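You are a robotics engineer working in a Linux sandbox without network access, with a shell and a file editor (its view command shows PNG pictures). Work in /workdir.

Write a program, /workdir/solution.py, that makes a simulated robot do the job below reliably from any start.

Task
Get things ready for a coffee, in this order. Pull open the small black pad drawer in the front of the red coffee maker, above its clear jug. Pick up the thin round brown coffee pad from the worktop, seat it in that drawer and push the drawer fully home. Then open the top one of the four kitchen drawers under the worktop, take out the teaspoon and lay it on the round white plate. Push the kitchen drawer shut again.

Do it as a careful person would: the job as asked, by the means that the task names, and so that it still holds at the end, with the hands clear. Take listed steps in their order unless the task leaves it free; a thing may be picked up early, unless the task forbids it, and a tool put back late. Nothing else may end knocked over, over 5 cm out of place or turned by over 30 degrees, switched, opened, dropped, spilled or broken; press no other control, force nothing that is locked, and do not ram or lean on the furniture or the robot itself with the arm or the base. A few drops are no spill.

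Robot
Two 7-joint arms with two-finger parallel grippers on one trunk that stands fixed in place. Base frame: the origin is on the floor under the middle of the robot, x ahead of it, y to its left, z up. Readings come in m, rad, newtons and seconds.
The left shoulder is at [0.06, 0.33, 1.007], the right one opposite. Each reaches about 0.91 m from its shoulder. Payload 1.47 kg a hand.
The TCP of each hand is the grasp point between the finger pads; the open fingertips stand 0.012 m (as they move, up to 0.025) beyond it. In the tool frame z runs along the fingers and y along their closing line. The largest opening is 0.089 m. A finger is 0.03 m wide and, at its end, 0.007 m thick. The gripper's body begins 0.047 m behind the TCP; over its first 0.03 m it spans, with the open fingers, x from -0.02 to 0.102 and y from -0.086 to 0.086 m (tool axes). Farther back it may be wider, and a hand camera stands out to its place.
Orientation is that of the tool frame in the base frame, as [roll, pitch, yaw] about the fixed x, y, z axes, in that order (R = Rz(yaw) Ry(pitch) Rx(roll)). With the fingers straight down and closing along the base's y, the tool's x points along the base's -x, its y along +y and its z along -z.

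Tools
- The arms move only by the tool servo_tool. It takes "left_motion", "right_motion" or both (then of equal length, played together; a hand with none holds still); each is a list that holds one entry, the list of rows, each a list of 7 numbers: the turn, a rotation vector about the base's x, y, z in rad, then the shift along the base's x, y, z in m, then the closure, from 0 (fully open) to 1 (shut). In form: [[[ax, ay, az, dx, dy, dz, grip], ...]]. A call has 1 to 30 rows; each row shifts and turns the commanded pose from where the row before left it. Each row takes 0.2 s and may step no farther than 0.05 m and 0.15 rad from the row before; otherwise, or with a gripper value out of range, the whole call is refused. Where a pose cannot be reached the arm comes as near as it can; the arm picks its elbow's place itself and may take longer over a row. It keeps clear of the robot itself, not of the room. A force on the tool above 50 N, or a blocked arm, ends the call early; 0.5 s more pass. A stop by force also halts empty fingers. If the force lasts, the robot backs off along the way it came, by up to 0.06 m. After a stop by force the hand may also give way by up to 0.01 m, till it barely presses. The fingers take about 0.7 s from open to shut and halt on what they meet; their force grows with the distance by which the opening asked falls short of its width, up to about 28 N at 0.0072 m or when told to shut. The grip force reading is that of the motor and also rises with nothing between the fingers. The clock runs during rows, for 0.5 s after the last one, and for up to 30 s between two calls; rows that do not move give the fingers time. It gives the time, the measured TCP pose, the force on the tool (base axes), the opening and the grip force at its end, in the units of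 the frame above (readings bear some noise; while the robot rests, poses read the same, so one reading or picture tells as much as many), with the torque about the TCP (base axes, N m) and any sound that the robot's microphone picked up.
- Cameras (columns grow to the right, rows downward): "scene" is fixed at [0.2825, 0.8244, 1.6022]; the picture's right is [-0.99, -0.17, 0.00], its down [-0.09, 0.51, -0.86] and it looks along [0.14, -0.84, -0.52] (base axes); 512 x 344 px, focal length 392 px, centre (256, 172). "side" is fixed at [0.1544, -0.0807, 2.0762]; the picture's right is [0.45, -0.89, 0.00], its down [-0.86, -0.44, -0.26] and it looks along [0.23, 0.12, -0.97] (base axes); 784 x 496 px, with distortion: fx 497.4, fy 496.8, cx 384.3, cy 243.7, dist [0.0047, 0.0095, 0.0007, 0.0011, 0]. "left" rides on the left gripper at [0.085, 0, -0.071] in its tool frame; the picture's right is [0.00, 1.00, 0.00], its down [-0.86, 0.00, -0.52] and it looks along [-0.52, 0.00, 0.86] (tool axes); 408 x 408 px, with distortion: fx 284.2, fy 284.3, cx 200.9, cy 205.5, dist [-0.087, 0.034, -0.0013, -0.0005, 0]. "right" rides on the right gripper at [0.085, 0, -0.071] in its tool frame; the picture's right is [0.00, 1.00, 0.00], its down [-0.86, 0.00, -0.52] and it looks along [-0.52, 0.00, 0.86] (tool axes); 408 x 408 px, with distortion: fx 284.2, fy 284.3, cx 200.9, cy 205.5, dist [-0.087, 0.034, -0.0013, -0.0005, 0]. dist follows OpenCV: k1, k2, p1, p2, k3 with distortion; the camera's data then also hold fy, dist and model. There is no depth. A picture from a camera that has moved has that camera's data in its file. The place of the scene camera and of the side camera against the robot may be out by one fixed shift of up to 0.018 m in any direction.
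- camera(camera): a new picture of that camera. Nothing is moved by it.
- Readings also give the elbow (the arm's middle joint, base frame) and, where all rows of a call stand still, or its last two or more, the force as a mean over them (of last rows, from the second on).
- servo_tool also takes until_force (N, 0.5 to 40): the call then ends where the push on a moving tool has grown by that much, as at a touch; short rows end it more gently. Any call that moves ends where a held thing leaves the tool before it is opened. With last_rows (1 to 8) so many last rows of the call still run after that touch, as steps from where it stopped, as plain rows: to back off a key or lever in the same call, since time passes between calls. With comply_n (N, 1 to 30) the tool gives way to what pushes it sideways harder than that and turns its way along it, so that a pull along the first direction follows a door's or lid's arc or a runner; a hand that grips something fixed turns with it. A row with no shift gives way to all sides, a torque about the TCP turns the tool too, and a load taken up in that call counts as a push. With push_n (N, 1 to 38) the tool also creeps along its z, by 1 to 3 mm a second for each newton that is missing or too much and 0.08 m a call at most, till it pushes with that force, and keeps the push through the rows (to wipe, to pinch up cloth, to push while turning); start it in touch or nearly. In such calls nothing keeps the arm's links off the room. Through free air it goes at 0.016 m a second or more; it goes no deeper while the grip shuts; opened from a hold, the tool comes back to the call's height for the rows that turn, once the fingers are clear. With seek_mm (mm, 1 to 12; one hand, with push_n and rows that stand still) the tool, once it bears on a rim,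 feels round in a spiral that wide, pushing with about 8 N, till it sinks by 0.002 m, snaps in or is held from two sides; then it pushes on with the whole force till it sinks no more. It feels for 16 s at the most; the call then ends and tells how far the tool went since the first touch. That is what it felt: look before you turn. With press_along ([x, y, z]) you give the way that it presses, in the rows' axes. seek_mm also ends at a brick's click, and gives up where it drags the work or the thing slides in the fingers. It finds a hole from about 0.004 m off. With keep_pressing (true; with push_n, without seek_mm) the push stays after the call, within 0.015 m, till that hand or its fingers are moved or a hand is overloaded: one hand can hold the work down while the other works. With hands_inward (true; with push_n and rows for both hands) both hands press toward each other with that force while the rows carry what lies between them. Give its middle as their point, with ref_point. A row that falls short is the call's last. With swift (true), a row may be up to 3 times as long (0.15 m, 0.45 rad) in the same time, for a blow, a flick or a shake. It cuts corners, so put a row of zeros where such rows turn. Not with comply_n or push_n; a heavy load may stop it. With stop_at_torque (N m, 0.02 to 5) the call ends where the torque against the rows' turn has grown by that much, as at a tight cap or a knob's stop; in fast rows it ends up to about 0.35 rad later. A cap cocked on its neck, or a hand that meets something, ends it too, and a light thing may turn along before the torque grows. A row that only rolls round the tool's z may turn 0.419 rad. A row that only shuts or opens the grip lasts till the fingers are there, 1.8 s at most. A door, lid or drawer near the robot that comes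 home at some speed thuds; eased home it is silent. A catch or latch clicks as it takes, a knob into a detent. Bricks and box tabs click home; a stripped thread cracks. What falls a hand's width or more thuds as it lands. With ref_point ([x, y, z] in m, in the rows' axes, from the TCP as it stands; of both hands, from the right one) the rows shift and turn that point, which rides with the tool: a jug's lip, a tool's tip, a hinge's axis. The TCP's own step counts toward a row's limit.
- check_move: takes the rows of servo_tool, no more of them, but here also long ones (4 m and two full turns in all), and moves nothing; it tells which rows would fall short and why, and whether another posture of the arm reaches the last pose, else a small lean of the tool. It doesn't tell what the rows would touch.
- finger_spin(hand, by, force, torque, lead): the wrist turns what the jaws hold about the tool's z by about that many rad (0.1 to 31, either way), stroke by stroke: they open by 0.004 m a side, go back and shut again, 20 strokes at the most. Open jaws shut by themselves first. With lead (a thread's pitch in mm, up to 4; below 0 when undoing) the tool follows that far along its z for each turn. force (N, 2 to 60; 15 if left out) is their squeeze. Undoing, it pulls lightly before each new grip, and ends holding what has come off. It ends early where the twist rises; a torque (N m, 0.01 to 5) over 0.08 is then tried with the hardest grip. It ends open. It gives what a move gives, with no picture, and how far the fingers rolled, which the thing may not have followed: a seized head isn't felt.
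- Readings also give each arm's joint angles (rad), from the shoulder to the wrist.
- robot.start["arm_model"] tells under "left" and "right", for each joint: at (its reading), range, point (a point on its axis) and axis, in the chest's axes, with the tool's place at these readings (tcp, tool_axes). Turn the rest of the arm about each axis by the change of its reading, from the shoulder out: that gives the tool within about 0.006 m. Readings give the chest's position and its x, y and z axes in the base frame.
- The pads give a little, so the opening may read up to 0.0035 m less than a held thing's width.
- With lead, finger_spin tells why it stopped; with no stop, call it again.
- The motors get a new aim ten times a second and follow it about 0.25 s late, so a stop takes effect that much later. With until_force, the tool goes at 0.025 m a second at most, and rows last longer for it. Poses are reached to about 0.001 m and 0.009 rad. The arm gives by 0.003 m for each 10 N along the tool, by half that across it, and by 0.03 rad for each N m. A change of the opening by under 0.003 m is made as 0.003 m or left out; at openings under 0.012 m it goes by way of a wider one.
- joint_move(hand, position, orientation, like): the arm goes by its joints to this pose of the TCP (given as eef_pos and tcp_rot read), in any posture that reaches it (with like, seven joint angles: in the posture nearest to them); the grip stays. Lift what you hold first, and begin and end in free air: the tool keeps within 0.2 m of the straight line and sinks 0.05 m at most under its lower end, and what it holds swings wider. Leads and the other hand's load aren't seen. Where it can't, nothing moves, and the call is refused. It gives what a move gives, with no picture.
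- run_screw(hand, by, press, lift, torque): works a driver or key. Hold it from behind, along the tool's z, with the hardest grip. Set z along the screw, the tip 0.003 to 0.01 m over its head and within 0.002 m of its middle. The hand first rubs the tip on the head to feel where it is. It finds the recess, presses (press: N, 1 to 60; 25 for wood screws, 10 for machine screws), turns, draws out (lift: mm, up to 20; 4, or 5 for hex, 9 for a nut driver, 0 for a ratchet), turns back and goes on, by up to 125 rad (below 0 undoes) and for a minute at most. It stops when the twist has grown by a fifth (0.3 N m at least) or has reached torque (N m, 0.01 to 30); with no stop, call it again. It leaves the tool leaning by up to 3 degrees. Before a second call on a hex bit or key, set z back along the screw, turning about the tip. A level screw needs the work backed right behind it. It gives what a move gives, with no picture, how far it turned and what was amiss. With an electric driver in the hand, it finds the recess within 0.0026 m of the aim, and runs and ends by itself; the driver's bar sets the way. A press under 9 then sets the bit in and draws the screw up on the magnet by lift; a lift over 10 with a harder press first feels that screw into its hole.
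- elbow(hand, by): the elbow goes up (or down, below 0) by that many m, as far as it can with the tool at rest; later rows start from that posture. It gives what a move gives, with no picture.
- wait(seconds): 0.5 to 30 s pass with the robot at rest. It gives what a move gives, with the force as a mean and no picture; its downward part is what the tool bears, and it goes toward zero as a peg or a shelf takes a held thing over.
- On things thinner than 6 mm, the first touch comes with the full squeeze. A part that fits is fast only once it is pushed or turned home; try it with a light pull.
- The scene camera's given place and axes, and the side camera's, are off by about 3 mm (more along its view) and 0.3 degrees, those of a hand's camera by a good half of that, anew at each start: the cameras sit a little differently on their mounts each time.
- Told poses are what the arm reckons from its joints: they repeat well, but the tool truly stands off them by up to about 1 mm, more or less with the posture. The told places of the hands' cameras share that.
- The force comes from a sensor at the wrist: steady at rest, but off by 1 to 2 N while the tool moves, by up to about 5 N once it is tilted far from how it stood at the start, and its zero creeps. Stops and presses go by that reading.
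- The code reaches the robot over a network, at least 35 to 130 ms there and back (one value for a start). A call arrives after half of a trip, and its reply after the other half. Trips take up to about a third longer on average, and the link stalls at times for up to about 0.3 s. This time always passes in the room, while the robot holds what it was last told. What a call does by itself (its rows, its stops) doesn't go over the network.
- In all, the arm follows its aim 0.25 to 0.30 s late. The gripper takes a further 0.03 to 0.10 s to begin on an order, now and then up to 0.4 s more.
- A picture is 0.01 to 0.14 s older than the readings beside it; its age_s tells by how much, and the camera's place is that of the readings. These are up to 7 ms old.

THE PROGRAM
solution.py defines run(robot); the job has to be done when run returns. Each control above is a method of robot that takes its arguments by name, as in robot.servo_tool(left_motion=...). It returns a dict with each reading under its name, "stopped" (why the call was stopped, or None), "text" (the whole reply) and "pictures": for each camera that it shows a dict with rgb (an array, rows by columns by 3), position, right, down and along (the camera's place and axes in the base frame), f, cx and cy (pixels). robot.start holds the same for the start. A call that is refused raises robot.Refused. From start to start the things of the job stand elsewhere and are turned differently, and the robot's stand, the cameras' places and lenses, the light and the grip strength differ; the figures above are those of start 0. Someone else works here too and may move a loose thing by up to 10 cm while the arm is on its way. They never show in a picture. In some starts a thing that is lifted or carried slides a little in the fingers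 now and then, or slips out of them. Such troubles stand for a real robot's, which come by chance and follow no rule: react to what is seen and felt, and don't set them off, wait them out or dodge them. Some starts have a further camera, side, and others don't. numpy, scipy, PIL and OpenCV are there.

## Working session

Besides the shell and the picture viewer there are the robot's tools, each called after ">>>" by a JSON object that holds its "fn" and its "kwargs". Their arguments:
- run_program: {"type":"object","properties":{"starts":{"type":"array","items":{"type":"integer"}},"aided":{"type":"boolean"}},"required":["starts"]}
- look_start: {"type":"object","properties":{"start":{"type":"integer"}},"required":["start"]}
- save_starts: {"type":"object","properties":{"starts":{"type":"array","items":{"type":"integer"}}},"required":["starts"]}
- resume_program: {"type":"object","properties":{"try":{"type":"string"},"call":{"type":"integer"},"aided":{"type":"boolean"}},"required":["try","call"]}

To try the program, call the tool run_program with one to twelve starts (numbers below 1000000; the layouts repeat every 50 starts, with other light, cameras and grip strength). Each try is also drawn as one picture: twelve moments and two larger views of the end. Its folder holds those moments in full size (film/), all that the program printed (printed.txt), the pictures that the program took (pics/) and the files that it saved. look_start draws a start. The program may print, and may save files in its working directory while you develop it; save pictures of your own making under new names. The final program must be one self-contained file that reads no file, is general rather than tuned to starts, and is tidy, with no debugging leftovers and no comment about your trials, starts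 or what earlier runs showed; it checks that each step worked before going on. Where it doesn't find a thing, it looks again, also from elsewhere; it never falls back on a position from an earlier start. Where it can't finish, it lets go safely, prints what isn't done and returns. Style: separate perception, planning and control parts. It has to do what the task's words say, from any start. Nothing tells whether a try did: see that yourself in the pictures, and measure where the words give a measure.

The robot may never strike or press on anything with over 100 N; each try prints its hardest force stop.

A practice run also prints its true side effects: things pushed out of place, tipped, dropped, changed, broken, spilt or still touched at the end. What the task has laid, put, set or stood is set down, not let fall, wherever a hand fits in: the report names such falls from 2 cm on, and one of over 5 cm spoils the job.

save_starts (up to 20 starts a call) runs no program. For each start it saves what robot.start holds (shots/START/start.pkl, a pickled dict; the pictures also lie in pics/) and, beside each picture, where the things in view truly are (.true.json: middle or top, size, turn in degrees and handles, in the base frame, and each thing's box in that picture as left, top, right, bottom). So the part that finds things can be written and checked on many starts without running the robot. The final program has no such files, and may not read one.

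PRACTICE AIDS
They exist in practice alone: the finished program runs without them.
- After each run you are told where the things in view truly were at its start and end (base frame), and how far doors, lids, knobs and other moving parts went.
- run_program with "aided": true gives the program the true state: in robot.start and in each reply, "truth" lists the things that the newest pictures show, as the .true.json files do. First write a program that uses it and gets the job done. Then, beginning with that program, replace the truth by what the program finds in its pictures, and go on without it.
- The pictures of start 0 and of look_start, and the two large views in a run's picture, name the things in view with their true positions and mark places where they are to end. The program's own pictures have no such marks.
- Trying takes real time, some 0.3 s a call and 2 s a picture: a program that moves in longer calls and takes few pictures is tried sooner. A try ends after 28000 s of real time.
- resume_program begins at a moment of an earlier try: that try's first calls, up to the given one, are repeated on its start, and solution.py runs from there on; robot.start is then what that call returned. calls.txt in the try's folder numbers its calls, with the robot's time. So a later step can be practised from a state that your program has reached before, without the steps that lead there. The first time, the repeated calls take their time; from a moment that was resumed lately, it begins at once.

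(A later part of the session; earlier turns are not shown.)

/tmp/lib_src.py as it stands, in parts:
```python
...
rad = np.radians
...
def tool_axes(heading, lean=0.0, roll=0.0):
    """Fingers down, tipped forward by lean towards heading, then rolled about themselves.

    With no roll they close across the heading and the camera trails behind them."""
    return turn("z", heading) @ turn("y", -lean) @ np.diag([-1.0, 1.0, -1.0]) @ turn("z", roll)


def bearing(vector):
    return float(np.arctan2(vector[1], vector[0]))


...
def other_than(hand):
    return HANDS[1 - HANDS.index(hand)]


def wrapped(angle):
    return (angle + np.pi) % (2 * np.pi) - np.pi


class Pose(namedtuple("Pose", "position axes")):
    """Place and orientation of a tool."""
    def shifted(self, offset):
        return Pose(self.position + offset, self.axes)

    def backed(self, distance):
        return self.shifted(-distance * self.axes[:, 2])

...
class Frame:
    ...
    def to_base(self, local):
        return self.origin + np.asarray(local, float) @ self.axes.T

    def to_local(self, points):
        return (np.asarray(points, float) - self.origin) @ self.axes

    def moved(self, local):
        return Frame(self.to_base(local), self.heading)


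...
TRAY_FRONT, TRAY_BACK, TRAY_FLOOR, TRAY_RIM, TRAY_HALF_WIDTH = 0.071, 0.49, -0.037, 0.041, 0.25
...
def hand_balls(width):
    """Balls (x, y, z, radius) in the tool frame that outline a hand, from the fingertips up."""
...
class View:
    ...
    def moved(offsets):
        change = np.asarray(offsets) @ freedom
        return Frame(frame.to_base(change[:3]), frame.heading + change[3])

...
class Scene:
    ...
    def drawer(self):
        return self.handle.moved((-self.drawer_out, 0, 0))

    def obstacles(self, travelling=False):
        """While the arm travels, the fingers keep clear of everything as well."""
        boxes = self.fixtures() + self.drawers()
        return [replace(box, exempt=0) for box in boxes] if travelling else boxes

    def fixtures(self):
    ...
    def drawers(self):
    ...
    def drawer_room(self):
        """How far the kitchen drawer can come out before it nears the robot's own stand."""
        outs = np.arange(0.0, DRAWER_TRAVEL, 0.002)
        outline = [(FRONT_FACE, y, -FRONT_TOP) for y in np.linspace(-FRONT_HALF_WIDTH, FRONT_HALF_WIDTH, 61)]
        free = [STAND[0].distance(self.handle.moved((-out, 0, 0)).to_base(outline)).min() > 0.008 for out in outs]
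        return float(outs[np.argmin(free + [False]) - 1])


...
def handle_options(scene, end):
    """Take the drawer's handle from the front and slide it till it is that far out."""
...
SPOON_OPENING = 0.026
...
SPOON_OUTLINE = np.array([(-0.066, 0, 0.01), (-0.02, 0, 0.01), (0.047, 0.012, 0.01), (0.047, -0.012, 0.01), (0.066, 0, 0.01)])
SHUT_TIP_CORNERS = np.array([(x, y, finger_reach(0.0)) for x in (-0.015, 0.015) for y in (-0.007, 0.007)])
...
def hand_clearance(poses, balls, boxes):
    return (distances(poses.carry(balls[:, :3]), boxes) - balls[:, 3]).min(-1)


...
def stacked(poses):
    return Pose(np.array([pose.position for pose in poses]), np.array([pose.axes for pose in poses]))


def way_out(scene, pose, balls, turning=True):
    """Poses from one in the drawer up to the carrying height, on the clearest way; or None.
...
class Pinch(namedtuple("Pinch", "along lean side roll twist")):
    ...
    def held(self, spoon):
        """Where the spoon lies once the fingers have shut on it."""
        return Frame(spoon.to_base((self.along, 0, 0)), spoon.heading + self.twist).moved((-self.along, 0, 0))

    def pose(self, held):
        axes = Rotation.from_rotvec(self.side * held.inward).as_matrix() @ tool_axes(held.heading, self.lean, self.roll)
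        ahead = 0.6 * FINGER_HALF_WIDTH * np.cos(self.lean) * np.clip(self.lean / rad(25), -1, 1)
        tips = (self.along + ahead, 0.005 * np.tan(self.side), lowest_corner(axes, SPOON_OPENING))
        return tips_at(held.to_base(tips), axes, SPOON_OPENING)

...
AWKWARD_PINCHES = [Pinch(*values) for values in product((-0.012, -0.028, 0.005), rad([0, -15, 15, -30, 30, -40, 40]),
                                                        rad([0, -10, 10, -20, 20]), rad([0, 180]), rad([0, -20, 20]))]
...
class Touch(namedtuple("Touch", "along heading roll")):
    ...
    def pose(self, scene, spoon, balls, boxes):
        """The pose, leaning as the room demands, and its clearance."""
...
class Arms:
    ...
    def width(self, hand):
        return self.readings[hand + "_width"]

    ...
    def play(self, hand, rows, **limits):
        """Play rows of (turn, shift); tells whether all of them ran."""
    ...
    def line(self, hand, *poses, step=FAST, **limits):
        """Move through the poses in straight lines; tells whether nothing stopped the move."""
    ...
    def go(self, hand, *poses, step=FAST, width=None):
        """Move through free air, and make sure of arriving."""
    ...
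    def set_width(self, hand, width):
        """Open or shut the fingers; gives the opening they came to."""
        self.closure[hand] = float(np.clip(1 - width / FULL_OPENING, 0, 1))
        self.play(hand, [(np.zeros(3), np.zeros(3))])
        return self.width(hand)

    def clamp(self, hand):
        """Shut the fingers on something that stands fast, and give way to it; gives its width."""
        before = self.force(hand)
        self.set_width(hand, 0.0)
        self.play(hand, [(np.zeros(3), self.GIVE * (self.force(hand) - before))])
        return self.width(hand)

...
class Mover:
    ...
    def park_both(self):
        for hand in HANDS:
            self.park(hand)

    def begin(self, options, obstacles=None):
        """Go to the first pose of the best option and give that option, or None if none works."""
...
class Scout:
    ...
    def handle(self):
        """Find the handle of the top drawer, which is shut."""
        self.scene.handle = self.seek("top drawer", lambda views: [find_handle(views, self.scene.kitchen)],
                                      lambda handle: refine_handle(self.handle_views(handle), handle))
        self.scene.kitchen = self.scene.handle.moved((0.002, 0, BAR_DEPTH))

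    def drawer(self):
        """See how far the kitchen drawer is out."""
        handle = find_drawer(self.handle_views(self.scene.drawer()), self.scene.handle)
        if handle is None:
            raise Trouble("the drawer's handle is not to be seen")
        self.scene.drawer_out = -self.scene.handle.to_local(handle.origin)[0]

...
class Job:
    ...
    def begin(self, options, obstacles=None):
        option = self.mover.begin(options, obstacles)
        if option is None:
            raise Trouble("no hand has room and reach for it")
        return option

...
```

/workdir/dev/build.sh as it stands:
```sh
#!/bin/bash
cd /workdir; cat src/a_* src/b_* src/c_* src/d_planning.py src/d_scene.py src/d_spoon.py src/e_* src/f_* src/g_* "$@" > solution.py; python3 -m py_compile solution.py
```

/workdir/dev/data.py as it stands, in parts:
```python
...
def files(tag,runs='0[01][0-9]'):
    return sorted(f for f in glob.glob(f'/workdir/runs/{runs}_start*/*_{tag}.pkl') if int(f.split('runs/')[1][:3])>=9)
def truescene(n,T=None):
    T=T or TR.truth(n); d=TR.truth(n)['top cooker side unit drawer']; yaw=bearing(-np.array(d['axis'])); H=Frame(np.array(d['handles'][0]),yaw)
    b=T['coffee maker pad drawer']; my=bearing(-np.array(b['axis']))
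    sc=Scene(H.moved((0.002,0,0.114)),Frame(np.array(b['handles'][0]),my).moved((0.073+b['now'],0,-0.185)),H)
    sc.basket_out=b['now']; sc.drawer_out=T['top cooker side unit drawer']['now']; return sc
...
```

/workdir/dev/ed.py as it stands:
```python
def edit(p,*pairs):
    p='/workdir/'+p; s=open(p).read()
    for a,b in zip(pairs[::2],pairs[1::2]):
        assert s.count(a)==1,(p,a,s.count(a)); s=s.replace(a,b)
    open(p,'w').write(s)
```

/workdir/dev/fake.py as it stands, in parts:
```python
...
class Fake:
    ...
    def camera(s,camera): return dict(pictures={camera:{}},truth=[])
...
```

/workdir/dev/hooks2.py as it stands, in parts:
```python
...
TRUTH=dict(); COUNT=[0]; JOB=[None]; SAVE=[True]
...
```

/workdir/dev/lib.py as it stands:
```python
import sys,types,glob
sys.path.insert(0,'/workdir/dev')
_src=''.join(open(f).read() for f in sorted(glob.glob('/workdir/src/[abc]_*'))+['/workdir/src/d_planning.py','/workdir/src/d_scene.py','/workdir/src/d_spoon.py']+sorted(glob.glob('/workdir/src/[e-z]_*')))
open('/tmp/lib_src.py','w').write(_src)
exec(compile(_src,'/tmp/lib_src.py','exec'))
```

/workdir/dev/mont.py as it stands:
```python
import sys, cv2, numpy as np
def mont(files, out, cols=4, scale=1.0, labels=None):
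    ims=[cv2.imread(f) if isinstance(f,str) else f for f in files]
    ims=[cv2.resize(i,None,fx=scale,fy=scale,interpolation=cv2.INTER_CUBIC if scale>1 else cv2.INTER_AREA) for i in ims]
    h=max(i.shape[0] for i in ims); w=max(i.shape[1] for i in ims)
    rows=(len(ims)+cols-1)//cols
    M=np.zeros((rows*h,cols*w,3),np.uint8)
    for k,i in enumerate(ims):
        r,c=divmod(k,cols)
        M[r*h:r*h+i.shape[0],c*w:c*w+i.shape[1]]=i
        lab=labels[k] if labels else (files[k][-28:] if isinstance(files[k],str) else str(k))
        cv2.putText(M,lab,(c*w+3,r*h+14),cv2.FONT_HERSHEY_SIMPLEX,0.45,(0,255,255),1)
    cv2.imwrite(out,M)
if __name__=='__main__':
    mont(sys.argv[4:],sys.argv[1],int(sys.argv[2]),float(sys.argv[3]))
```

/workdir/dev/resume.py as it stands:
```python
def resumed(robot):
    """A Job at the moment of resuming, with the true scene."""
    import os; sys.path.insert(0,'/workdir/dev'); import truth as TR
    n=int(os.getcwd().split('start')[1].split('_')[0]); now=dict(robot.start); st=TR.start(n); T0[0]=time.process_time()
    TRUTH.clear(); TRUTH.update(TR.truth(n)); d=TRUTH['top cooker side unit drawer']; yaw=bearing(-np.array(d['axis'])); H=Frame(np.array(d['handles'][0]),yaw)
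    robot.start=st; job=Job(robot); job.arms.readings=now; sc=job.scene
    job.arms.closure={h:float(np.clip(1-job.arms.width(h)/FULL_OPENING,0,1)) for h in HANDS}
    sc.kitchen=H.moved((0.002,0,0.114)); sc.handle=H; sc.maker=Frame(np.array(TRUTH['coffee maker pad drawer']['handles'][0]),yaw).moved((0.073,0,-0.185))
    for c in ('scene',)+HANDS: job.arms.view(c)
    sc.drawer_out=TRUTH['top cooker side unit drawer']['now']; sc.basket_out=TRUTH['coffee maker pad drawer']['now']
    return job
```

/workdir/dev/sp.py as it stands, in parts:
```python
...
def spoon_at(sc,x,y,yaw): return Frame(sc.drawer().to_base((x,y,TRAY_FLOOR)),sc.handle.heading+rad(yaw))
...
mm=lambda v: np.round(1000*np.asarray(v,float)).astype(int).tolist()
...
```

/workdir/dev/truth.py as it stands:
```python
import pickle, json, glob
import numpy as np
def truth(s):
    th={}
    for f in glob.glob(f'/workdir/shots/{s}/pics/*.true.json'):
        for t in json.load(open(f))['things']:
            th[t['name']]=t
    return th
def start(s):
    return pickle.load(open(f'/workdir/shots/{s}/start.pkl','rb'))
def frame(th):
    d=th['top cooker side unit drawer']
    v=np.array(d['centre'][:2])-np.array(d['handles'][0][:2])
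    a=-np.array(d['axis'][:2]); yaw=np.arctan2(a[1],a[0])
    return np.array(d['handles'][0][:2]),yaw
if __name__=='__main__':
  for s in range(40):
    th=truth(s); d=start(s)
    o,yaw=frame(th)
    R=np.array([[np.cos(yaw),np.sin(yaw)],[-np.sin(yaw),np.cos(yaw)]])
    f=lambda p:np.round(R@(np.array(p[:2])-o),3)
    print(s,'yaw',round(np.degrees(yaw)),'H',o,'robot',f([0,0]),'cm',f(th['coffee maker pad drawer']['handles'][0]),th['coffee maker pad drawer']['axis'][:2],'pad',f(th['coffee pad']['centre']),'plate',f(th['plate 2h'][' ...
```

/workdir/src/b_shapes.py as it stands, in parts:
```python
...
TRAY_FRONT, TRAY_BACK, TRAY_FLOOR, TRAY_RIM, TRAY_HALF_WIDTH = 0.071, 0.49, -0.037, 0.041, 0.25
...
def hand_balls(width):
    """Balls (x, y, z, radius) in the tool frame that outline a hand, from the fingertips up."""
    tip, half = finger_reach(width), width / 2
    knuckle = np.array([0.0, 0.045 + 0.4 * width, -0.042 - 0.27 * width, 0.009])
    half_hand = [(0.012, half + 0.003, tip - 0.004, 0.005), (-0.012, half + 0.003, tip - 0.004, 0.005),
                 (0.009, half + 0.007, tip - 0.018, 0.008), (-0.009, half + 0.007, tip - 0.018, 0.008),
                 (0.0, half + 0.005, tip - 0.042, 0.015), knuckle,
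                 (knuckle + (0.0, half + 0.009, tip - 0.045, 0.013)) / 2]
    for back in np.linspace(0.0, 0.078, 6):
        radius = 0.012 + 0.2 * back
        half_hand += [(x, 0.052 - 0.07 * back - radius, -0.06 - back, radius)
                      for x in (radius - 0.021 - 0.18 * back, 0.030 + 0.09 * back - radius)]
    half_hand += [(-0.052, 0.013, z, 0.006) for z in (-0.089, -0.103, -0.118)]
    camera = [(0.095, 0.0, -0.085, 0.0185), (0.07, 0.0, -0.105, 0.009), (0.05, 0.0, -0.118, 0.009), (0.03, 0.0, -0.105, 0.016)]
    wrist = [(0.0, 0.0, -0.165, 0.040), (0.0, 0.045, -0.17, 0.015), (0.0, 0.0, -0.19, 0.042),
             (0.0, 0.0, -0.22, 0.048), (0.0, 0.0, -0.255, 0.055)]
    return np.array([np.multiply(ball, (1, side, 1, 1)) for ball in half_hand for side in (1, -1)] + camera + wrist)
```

```bash
cd /workdir; cat > dev/t.py <<'E'
from sp import *
O=list(product(range(0,91,15),range(0,81,4),range(-165,181,15)))
for out in (0.19,0.254,0.30,0.35):
    sc=truescene(0); sc.drawer_out=out; boxes=sc.fixtures()[:2]+sc.drawers()[-6:]; balls=hand_balls(0.0)
    axes=np.array([tool_axes(sc.handle.heading+rad(h),rad(l),rad(r)) for h,l,r in O])
    corners=SHUT_TIP_CORNERS@axes.swapaxes(1,2); w=np.exp((corners[...,2].min(1,keepdims=True)-corners[...,2])/0.002)[...,None]; c=(corners*w).sum(1)/w.sum(1)
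    best=np.full(len(O),-1.0)
    for x in np.arange(-0.02,0.2,0.005):
        fr=hand_clearance(Pose(sc.handle.to_base((x,0,TRAY_FLOOR+0.003))-c,axes),balls,boxes); best[fr>0.004]=x
    print(out)
    for h in range(0,91,15):
        i=[k for k in np.argsort(-best) if O[k][0]==h][:3]; print('   ',[(O[k],mm(best[k])) for k in i])
import collections
print(collections.Counter((round(truescene(n).drawer_room(),2)) for n in range(40)))
E
cd dev; python3 t.py; grep -h "SPOON err" ../runs/01[789]*/log.txt | grep -v None | awk '{print $(NF-9),$(NF-8),$(NF-7),$(NF-6),$(NF-5),$(NF-4),$NF}' | uniq | tr '\n' ';'
```

```text
0.19
    [((0, 48, -30), 30), ((0, 48, 30), 30), ((0, 32, -90), -5)]
    [((15, 44, -30), 15), ((15, 36, 90), 0), ((15, 36, -75), 0)]
    [((30, 44, -15), 10), ((30, 40, 105), 5), ((30, 40, -75), 5)]
    [((45, 48, 105), 10), ((45, 44, 105), 5), ((45, 48, 120), 5)]
    [((60, 52, -60), 0), ((60, 52, -90), 0), ((60, 56, 135), 0)]
    [((75, 64, 135), -5), ((75, 60, -60), -10), ((75, 60, 135), -10)]
    [((90, 80, -45), -1000), ((90, 80, -30), -1000), ((90, 80, -15), -1000)]
0.254
    [((0, 52, 90), 40), ((0, 56, 60), 40), ((0, 52, -90), 40)]
    [((15, 56, 60), 40), ((15, 56, -60), 40), ((15, 52, -75), 35)]
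    [((30, 52, 105), 30), ((30, 56, -60), 30), ((30, 56, 150), 25)]
    [((45, 68, 150), 50), ((45, 64, 135), 35), ((45, 60, 120), 30)]
    [((60, 64, 135), 20), ((60, 64, 165), 15), ((60, 60, 120), 15)]
    [((75, 64, 135), -5), ((75, 60, 120), -5), ((75, 56, 120), -10)]
    [((90, 80, -45), -1000), ((90, 80, -30), -1000), ((90, 80, -15), -1000)]
0.3
    [((0, 60, 60), 50), ((0, 60, -60), 50), ((0, 52, 90), 40)]
    [((15, 64, 135), 55), ((15, 60, 60), 50), ((15, 60, -60), 50)]
    [((30, 68, 150), 55), ((30, 64, 150), 50), ((30, 64, 135), 45)]
    [((45, 68, 150), 50), ((45, 68, 165), 35), ((45, 64, 135), 35)]
    [((60, 64, 135), 20), ((60, 60, -60), 15), ((60, 60, 120), 15)]
    [((75, 64, 135), -5), ((75, 60, 120), -5), ((75, 56, 120), -10)]
    [((90, 80, -45), -1000), ((90, 80, -30), -1000), ((90, 80, -15), -1000)]
0.35
    [((0, 60, 60), 50), ((0, 60, -60), 50), ((0, 68, -165), 40)]
    [((15, 64, 135), 55), ((15, 68, 150), 50), ((15, 60, 60), 50)]
    [((30, 68, 150), 55), ((30, 64, 150), 50), ((30, 64, 135), 45)]
    [((45, 68, 150), 50), ((45, 68, 165), 35), ((45, 64, 135), 35)]
    [((60, 64, 135), 20), ((60, 60, -60), 15), ((60, 60, 120), 15)]
    [((75, 64, 135), -5), ((75, 60, 120), -5), ((75, 60, -60), -10)]
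    [((90, 80, -45), -1000), ((90, 80, -30), -1000), ((90, 80, -15), -1000)]
Counter({0.35: 15, 0.3: 12, 0.4: 6, 0.18: 2, 0.13: 2, 0.24: 1, 0.46: 1, 0.45: 1})
spoon [-50, -118, -29] yaw -64 350;spoon [-156, -93, -28] yaw 43 303;spoon [47, 69, -30] yaw -28 352;spoon [-110, -78, -30] yaw -22 352;spoon [-186, -152, -25] yaw -130 354;spoon [-155, 90, -28] yaw 131 401;spoon [-162, 182, -26] yaw -150 352;spoon [-24, -129, -31] yaw -16 303;spoon [21, -62, -29] yaw 59 302;spoon [-122, -80, -29] yaw 51 302;spoon [36, -171, -31] yaw -65 348;spoon [-112, -78, -31] yaw -62 348;spoon [-33, 67, -28] yaw -112 299;spoon [-183, -95, -31] yaw -122 300;spoon [74, -56, -28] yaw -20 173;spoon [-98, 112, -30] yaw -126 301;spoon [-46, 40, -31] yaw -10 350;spoon [-27, 94, -30] yaw 107 300;spoon [-94, -85, -30] yaw 104 300;spoon [-55, 42, -32] yaw -161 300;spoon [105, -355, 128] yaw -178 300;spoon [93, -366, 130] yaw -175 300;spoon [-159, 59, -29] yaw 77 297;spoon [76, -144, -28] yaw -109 243;spoon [13, 137, -29] yaw 141 129;spoon [-34, -29, -30] yaw 110 176;
```

```bash
cd /workdir; cat > dev/x3.py <<'E'
def run(robot):
    job=resumed(robot); sc=job.scene; A=job.arms; M=job.mover; H=sc.handle; M.park_both()
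    o=job.begin(handle_options(sc,0.02),sc.fixtures()); h=o.hand; g=other_than(h)
    A.line(h,o.poses[1],step=0.012); A.clamp(h); P=A.pose(h); out0=sc.drawer_out
    def now():
        for c in ('scene','side',h,g):
            with suppress(Exception):
                for x in robot.camera(camera=c)['truth']: TRUTH[x['name']]=x
        d=TRUTH['top cooker side unit drawer']['now']; t=TRUTH['teaspoon']
        return mm(d),mm(H.moved((-d,0,0)).to_local(t['centre'])[:2]),t['yaw']
    print(now())
    for start,rows in ((0.17,[0,-0.06,-0.05,-0.03,-0.01]),(0.17,[0,-0.09,-0.04,-0.015]),(0.03,[0.02,0.05,0.07,-0.07,-0.05,-0.02]),(0.02,[0.02,0.05,0.085,-0.1,-0.04,-0.01])):
        A.line(h,P.shifted((out0-start)*H.inward),step=0.01)
        ok=A.play(h,[(np.zeros(3),-d*H.inward) for d in rows],swift=True); txt=A.readings['text']
        A.line(h,P,step=0.01); print(rows,ok,A.width(h),now(),[l for l in txt.split('\n') if 'heard' in l or 'stop' in l or 'took' in l])
    A.set_width(h,0.04); A.go(h,A.pose(h).backed(0.06))
E
dev/build.sh dev/hooks2.py dev/resume.py dev/x3.py
```

```text
(no output)
```

>>> {"fn": "resume_program", "kwargs": {"try": "019_start1", "call": 105, "aided": true}}

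```text
start 1: the program ran to its end; ended at 184 s after 49 calls; force stops 0; side effects: none; picture: runs/028_start1/film.png
truly, at the start (base frame, m): coffee maker pad drawer middle [0.54, -0.54, 1.09], slid to -0.0 (shut 0.0, open 0.115); coffee pad middle [0.542, -0.353, 0.915], turned -14.0 degrees; top cooker side unit drawer middle [0.649, -0.376, 0.778], slid to 0.0 (shut 0.0, open 0.475); plate 2h top [0.337, -0.476, 0.915], turned -132.0 degrees; egg boiler switch middle [0.166, -0.818, 0.943], turned to -10.0 degrees (shut -10.0, open 10.0); egg boiler lid middle [0.234, -0.898, 1.023], turned -135.0 degrees; plate middle [0.337, -0.476, 0.921], turned -132.0 degrees; coffee maker switch middle [0.414, -0.612, 0.943], turned to -10.0 degrees (shut -10.0, open 10.0); coffee maker tank middle [0.493, -0.688, 1.01], turned -135.0 degrees; egg boiler middle [0.218, -0.882, 0.945], turned -135.0 degrees
truly, at the end (base frame, m): coffee maker pad drawer middle [0.539, -0.54, 1.09], slid to 0.0 (shut 0.0, open 0.115); coffee pad middle [0.543, -0.548, 1.089], turned 10.0 degrees; top cooker side unit drawer middle [0.524, -0.251, 0.778], slid to 0.1764 (shut 0.0, open 0.475); teaspoon middle [0.44, -0.254, 0.767], turned -61.0 degrees; plate 2h top [0.337, -0.476, 0.915], turned -132.0 degrees; coffee pad dish middle [0.601, -0.247, 0.922], turned -135.0 degrees
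truly, parts that move: coffee maker pad drawer slides from 0 (shut) to 115 (open) mm: -0 at the start, -0 to -0 on the way, 0 at the end; top cooker side unit drawer slides from 0 (shut) to 475 (open) mm: 0 at the start, 0 to 176.4 on the way, 176.4 at the end; egg boiler switch turns from -10 (shut) to 10 (open) degrees: -10 at the start, -10 to -10 on the way, -10 at the end; coffee maker switch turns from -10 (shut) to 10 (open) degrees: -10 at the start, -10 to -10 on the way, -10 at the end; second cooker side unit drawer slides from 0 (shut) to 475 (open) mm: 0 at the start, 0 to 0 on the way, 0 at the end; toaster browning dial turns from 0 (shut) to 250 (open) degrees: 100 at the start, 100 to 100 on the way, 100 at the end; third cooker side unit drawer slides from 0 (shut) to 475 (open) mm: 0 at the start, 0 to 0 on the way, 0 at the end
(173, [247, -58], -65.0)
[0, -0.06, -0.05, -0.03, -0.01] True 0.0112 (173, [246, -60], -65.0) []
[0, -0.09, -0.04, -0.015] True 0.0112 (174, [240, -60], -64.0) []
[0.02, 0.05, 0.07, -0.07, -0.05, -0.02] True 0.0112 (174, [190, -60], -63.0) []
[0.02, 0.05, 0.085, -0.1, -0.04, -0.01] True 0.0112 (176, [190, -62], -61.0) []
```

```bash
cd /workdir; cat > dev/x3.py <<'E'
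def run(robot):
    job=resumed(robot); sc=job.scene; A=job.arms; M=job.mover; H=sc.handle; M.park_both(); out0=sc.drawer_out; rim=out0>0.2
    o=job.begin((rim_options if rim else handle_options)(sc,out0-0.12),sc.fixtures()); h=o.hand; g=other_than(h)
    A.line(h,o.poses[1],step=0.012); A.clamp(h); P=A.pose(h)
    def now():
        for c in ('side','scene',h):
            with suppress(Exception):
                T=robot.camera(camera=c)['truth']
                for x in T: TRUTH[x['name']]=x
                if 'teaspoon' in [x['name'] for x in T]: break
        d=TRUTH['top cooker side unit drawer']['now']; t=TRUTH['teaspoon']
        return mm(d),mm(H.moved((-d,0,0)).to_local(t['centre'])[:2]),t['yaw']
    print(now())
    for p in (0.04,0.05,-0.05,0.06,-0.06,0.07,-0.07,0.055,0.045,-0.045):
        A.line(h,P.shifted((0.01+1.5*max(p,0))*H.inward),step=0.01)
        ok=A.play(h,[(np.zeros(3),-d*p*H.inward) for d in (0.5,1,-1,-0.5)],swift=True); txt=A.readings['text']
        A.line(h,P,step=0.01); print(p,ok,A.width(h),now(),[l for l in txt.split('\n') if 'heard' in l or 'stop' in l or 'took' in l])
    A.set_width(h,0.04); A.go(h,A.pose(h).backed(0.06))
E
dev/build.sh dev/hooks2.py dev/resume.py dev/x3.py
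```

```text
(no output)
```

>>> {"fn": "resume_program", "kwargs": {"try": "019_start1", "call": 105, "aided": true}}

```text
start 1: the program ran to its end; ended at 206 s after 58 calls; force stops 0; side effects: none; picture: runs/029_start1/film.png
truly, at the start (base frame, m): coffee maker pad drawer middle [0.54, -0.54, 1.09], slid to -0.0 (shut 0.0, open 0.115); coffee pad middle [0.542, -0.353, 0.915], turned -14.0 degrees; top cooker side unit drawer middle [0.649, -0.376, 0.778], slid to 0.0 (shut 0.0, open 0.475); plate 2h top [0.337, -0.476, 0.915], turned -132.0 degrees; egg boiler switch middle [0.166, -0.818, 0.943], turned to -10.0 degrees (shut -10.0, open 10.0); egg boiler lid middle [0.234, -0.898, 1.023], turned -135.0 degrees; plate middle [0.337, -0.476, 0.921], turned -132.0 degrees; coffee maker switch middle [0.414, -0.612, 0.943], turned to -10.0 degrees (shut -10.0, open 10.0); coffee maker tank middle [0.493, -0.688, 1.01], turned -135.0 degrees; egg boiler middle [0.218, -0.882, 0.945], turned -135.0 degrees
truly, at the end (base frame, m): coffee maker pad drawer middle [0.539, -0.54, 1.09], slid to 0.0 (shut 0.0, open 0.115); coffee pad middle [0.543, -0.548, 1.089], turned 10.0 degrees; top cooker side unit drawer middle [0.527, -0.254, 0.778], slid to 0.1731 (shut 0.0, open 0.475); teaspoon middle [0.454, -0.264, 0.767], turned -59.0 degrees; plate 2h top [0.337, -0.476, 0.915], turned -132.0 degrees; coffee pad dish middle [0.601, -0.247, 0.922], turned -135.0 degrees; plate middle [0.337, -0.476, 0.921], turned -132.0 degrees
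truly, parts that move: coffee maker pad drawer slides from 0 (shut) to 115 (open) mm: -0 at the start, -0 to -0 on the way, 0 at the end; top cooker side unit drawer slides from 0 (shut) to 475 (open) mm: 0 at the start, 0 to 175.8 on the way, 173.1 at the end; egg boiler switch turns from -10 (shut) to 10 (open) degrees: -10 at the start, -10 to -10 on the way, -10 at the end; coffee maker switch turns from -10 (shut) to 10 (open) degrees: -10 at the start, -10 to -10 on the way, -10 at the end; toaster browning dial turns from 0 (shut) to 250 (open) degrees: 100 at the start, 100 to 100 on the way, 100 at the end; second cooker side unit drawer slides from 0 (shut) to 475 (open) mm: 0 at the start, 0 to 0 on the way, 0 at the end; third cooker side unit drawer slides from 0 (shut) to 475 (open) mm: 0 at the start, 0 to 0 on the way, 0 at the end
(173, [247, -58], -65.0)
0.04 True 0.0116 (174, [245, -60], -65.0) []
0.05 True 0.0116 (173, [233, -60], -64.0) []
-0.05 True 0.0116 (174, [233, -61], -64.0) []
0.06 True 0.0116 (174, [209, -60], -64.0) []
-0.06 True 0.0116 (172, [223, -59], -63.0) []
0.07 True 0.0116 (174, [183, -59], -62.0) []
-0.07 True 0.0116 (176, [227, -58], -60.0) []
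0.055 True 0.0116 (175, [208, -58], -60.0) []
0.045 True 0.0116 (174, [203, -58], -59.0) []
-0.045 True 0.0116 (173, [204, -59], -59.0) []
```

>>> {"fn": "resume_program", "kwargs": {"try": "019_start3", "call": 124, "aided": true}}

```text
start 3: the program crashed; ended at 186 s after 7 calls; force stops 0; side effects: none; picture: runs/030_start3/film.png
truly, at the start (base frame, m): coffee maker pad drawer middle [0.858, 0.151, 1.09], slid to -0.0 (shut 0.0, open 0.115); coffee pad middle [0.651, 0.102, 0.915], turned -124.0 degrees; coffee basket top [0.866, 0.159, 1.083], turned -45.0 degrees; top cooker side unit drawer middle [0.694, 0.26, 0.778], slid to 0.0 (shut 0.0, open 0.475); plate 2h top [0.8, -0.084, 0.915], turned 45.0 degrees
truly, at the end (base frame, m): coffee maker pad drawer middle [0.859, 0.151, 1.09], slid to 0.0 (shut 0.0, open 0.115); coffee pad middle [0.867, 0.158, 1.089], turned -125.0 degrees; coffee basket top [0.868, 0.159, 1.083], turned -45.0 degrees; top cooker side unit drawer middle [0.525, 0.09, 0.778], slid to 0.2397 (shut 0.0, open 0.475); teaspoon middle [0.676, 0.038, 0.767], turned -64.0 degrees; plate 2h top [0.8, -0.084, 0.915], turned 45.0 degrees; kettle lid middle [0.321, 0.767, 1.125], turned to -0.0 degrees (shut 0.0, open 82.0); mug middle [0.061, 0.716, 0.956], turned -15.0 degrees; kettle middle [0.302, 0.787, 1.024], turned 135.0 degrees; kettle base middle [0.324, 0.765, 0.921], turned 135.0 degrees
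truly, parts that move: coffee maker pad drawer slides from 0 (shut) to 115 (open) mm: -0 at the start, -0 to -0 on the way, 0 at the end; top cooker side unit drawer slides from 0 (shut) to 475 (open) mm: 0 at the start, 0 to 239.7 on the way, 239.7 at the end; kettle lid turns from 0 (shut) to 82 (open) degrees: -0 at the start, -0 to -0 on the way, -0 at the end
Traceback (most recent call last):
  File "solution.py", line 1876, in run
    o=job.begin((rim_options if rim else handle_options)(sc,out0-0.12),sc.fixtures()); h=o.hand; g=other_than(h)
  File "solution.py", line 1564, in begin
    raise Trouble("no hand has room and reach for it")
<run_path>.Trouble: no hand has room and reach for it
```

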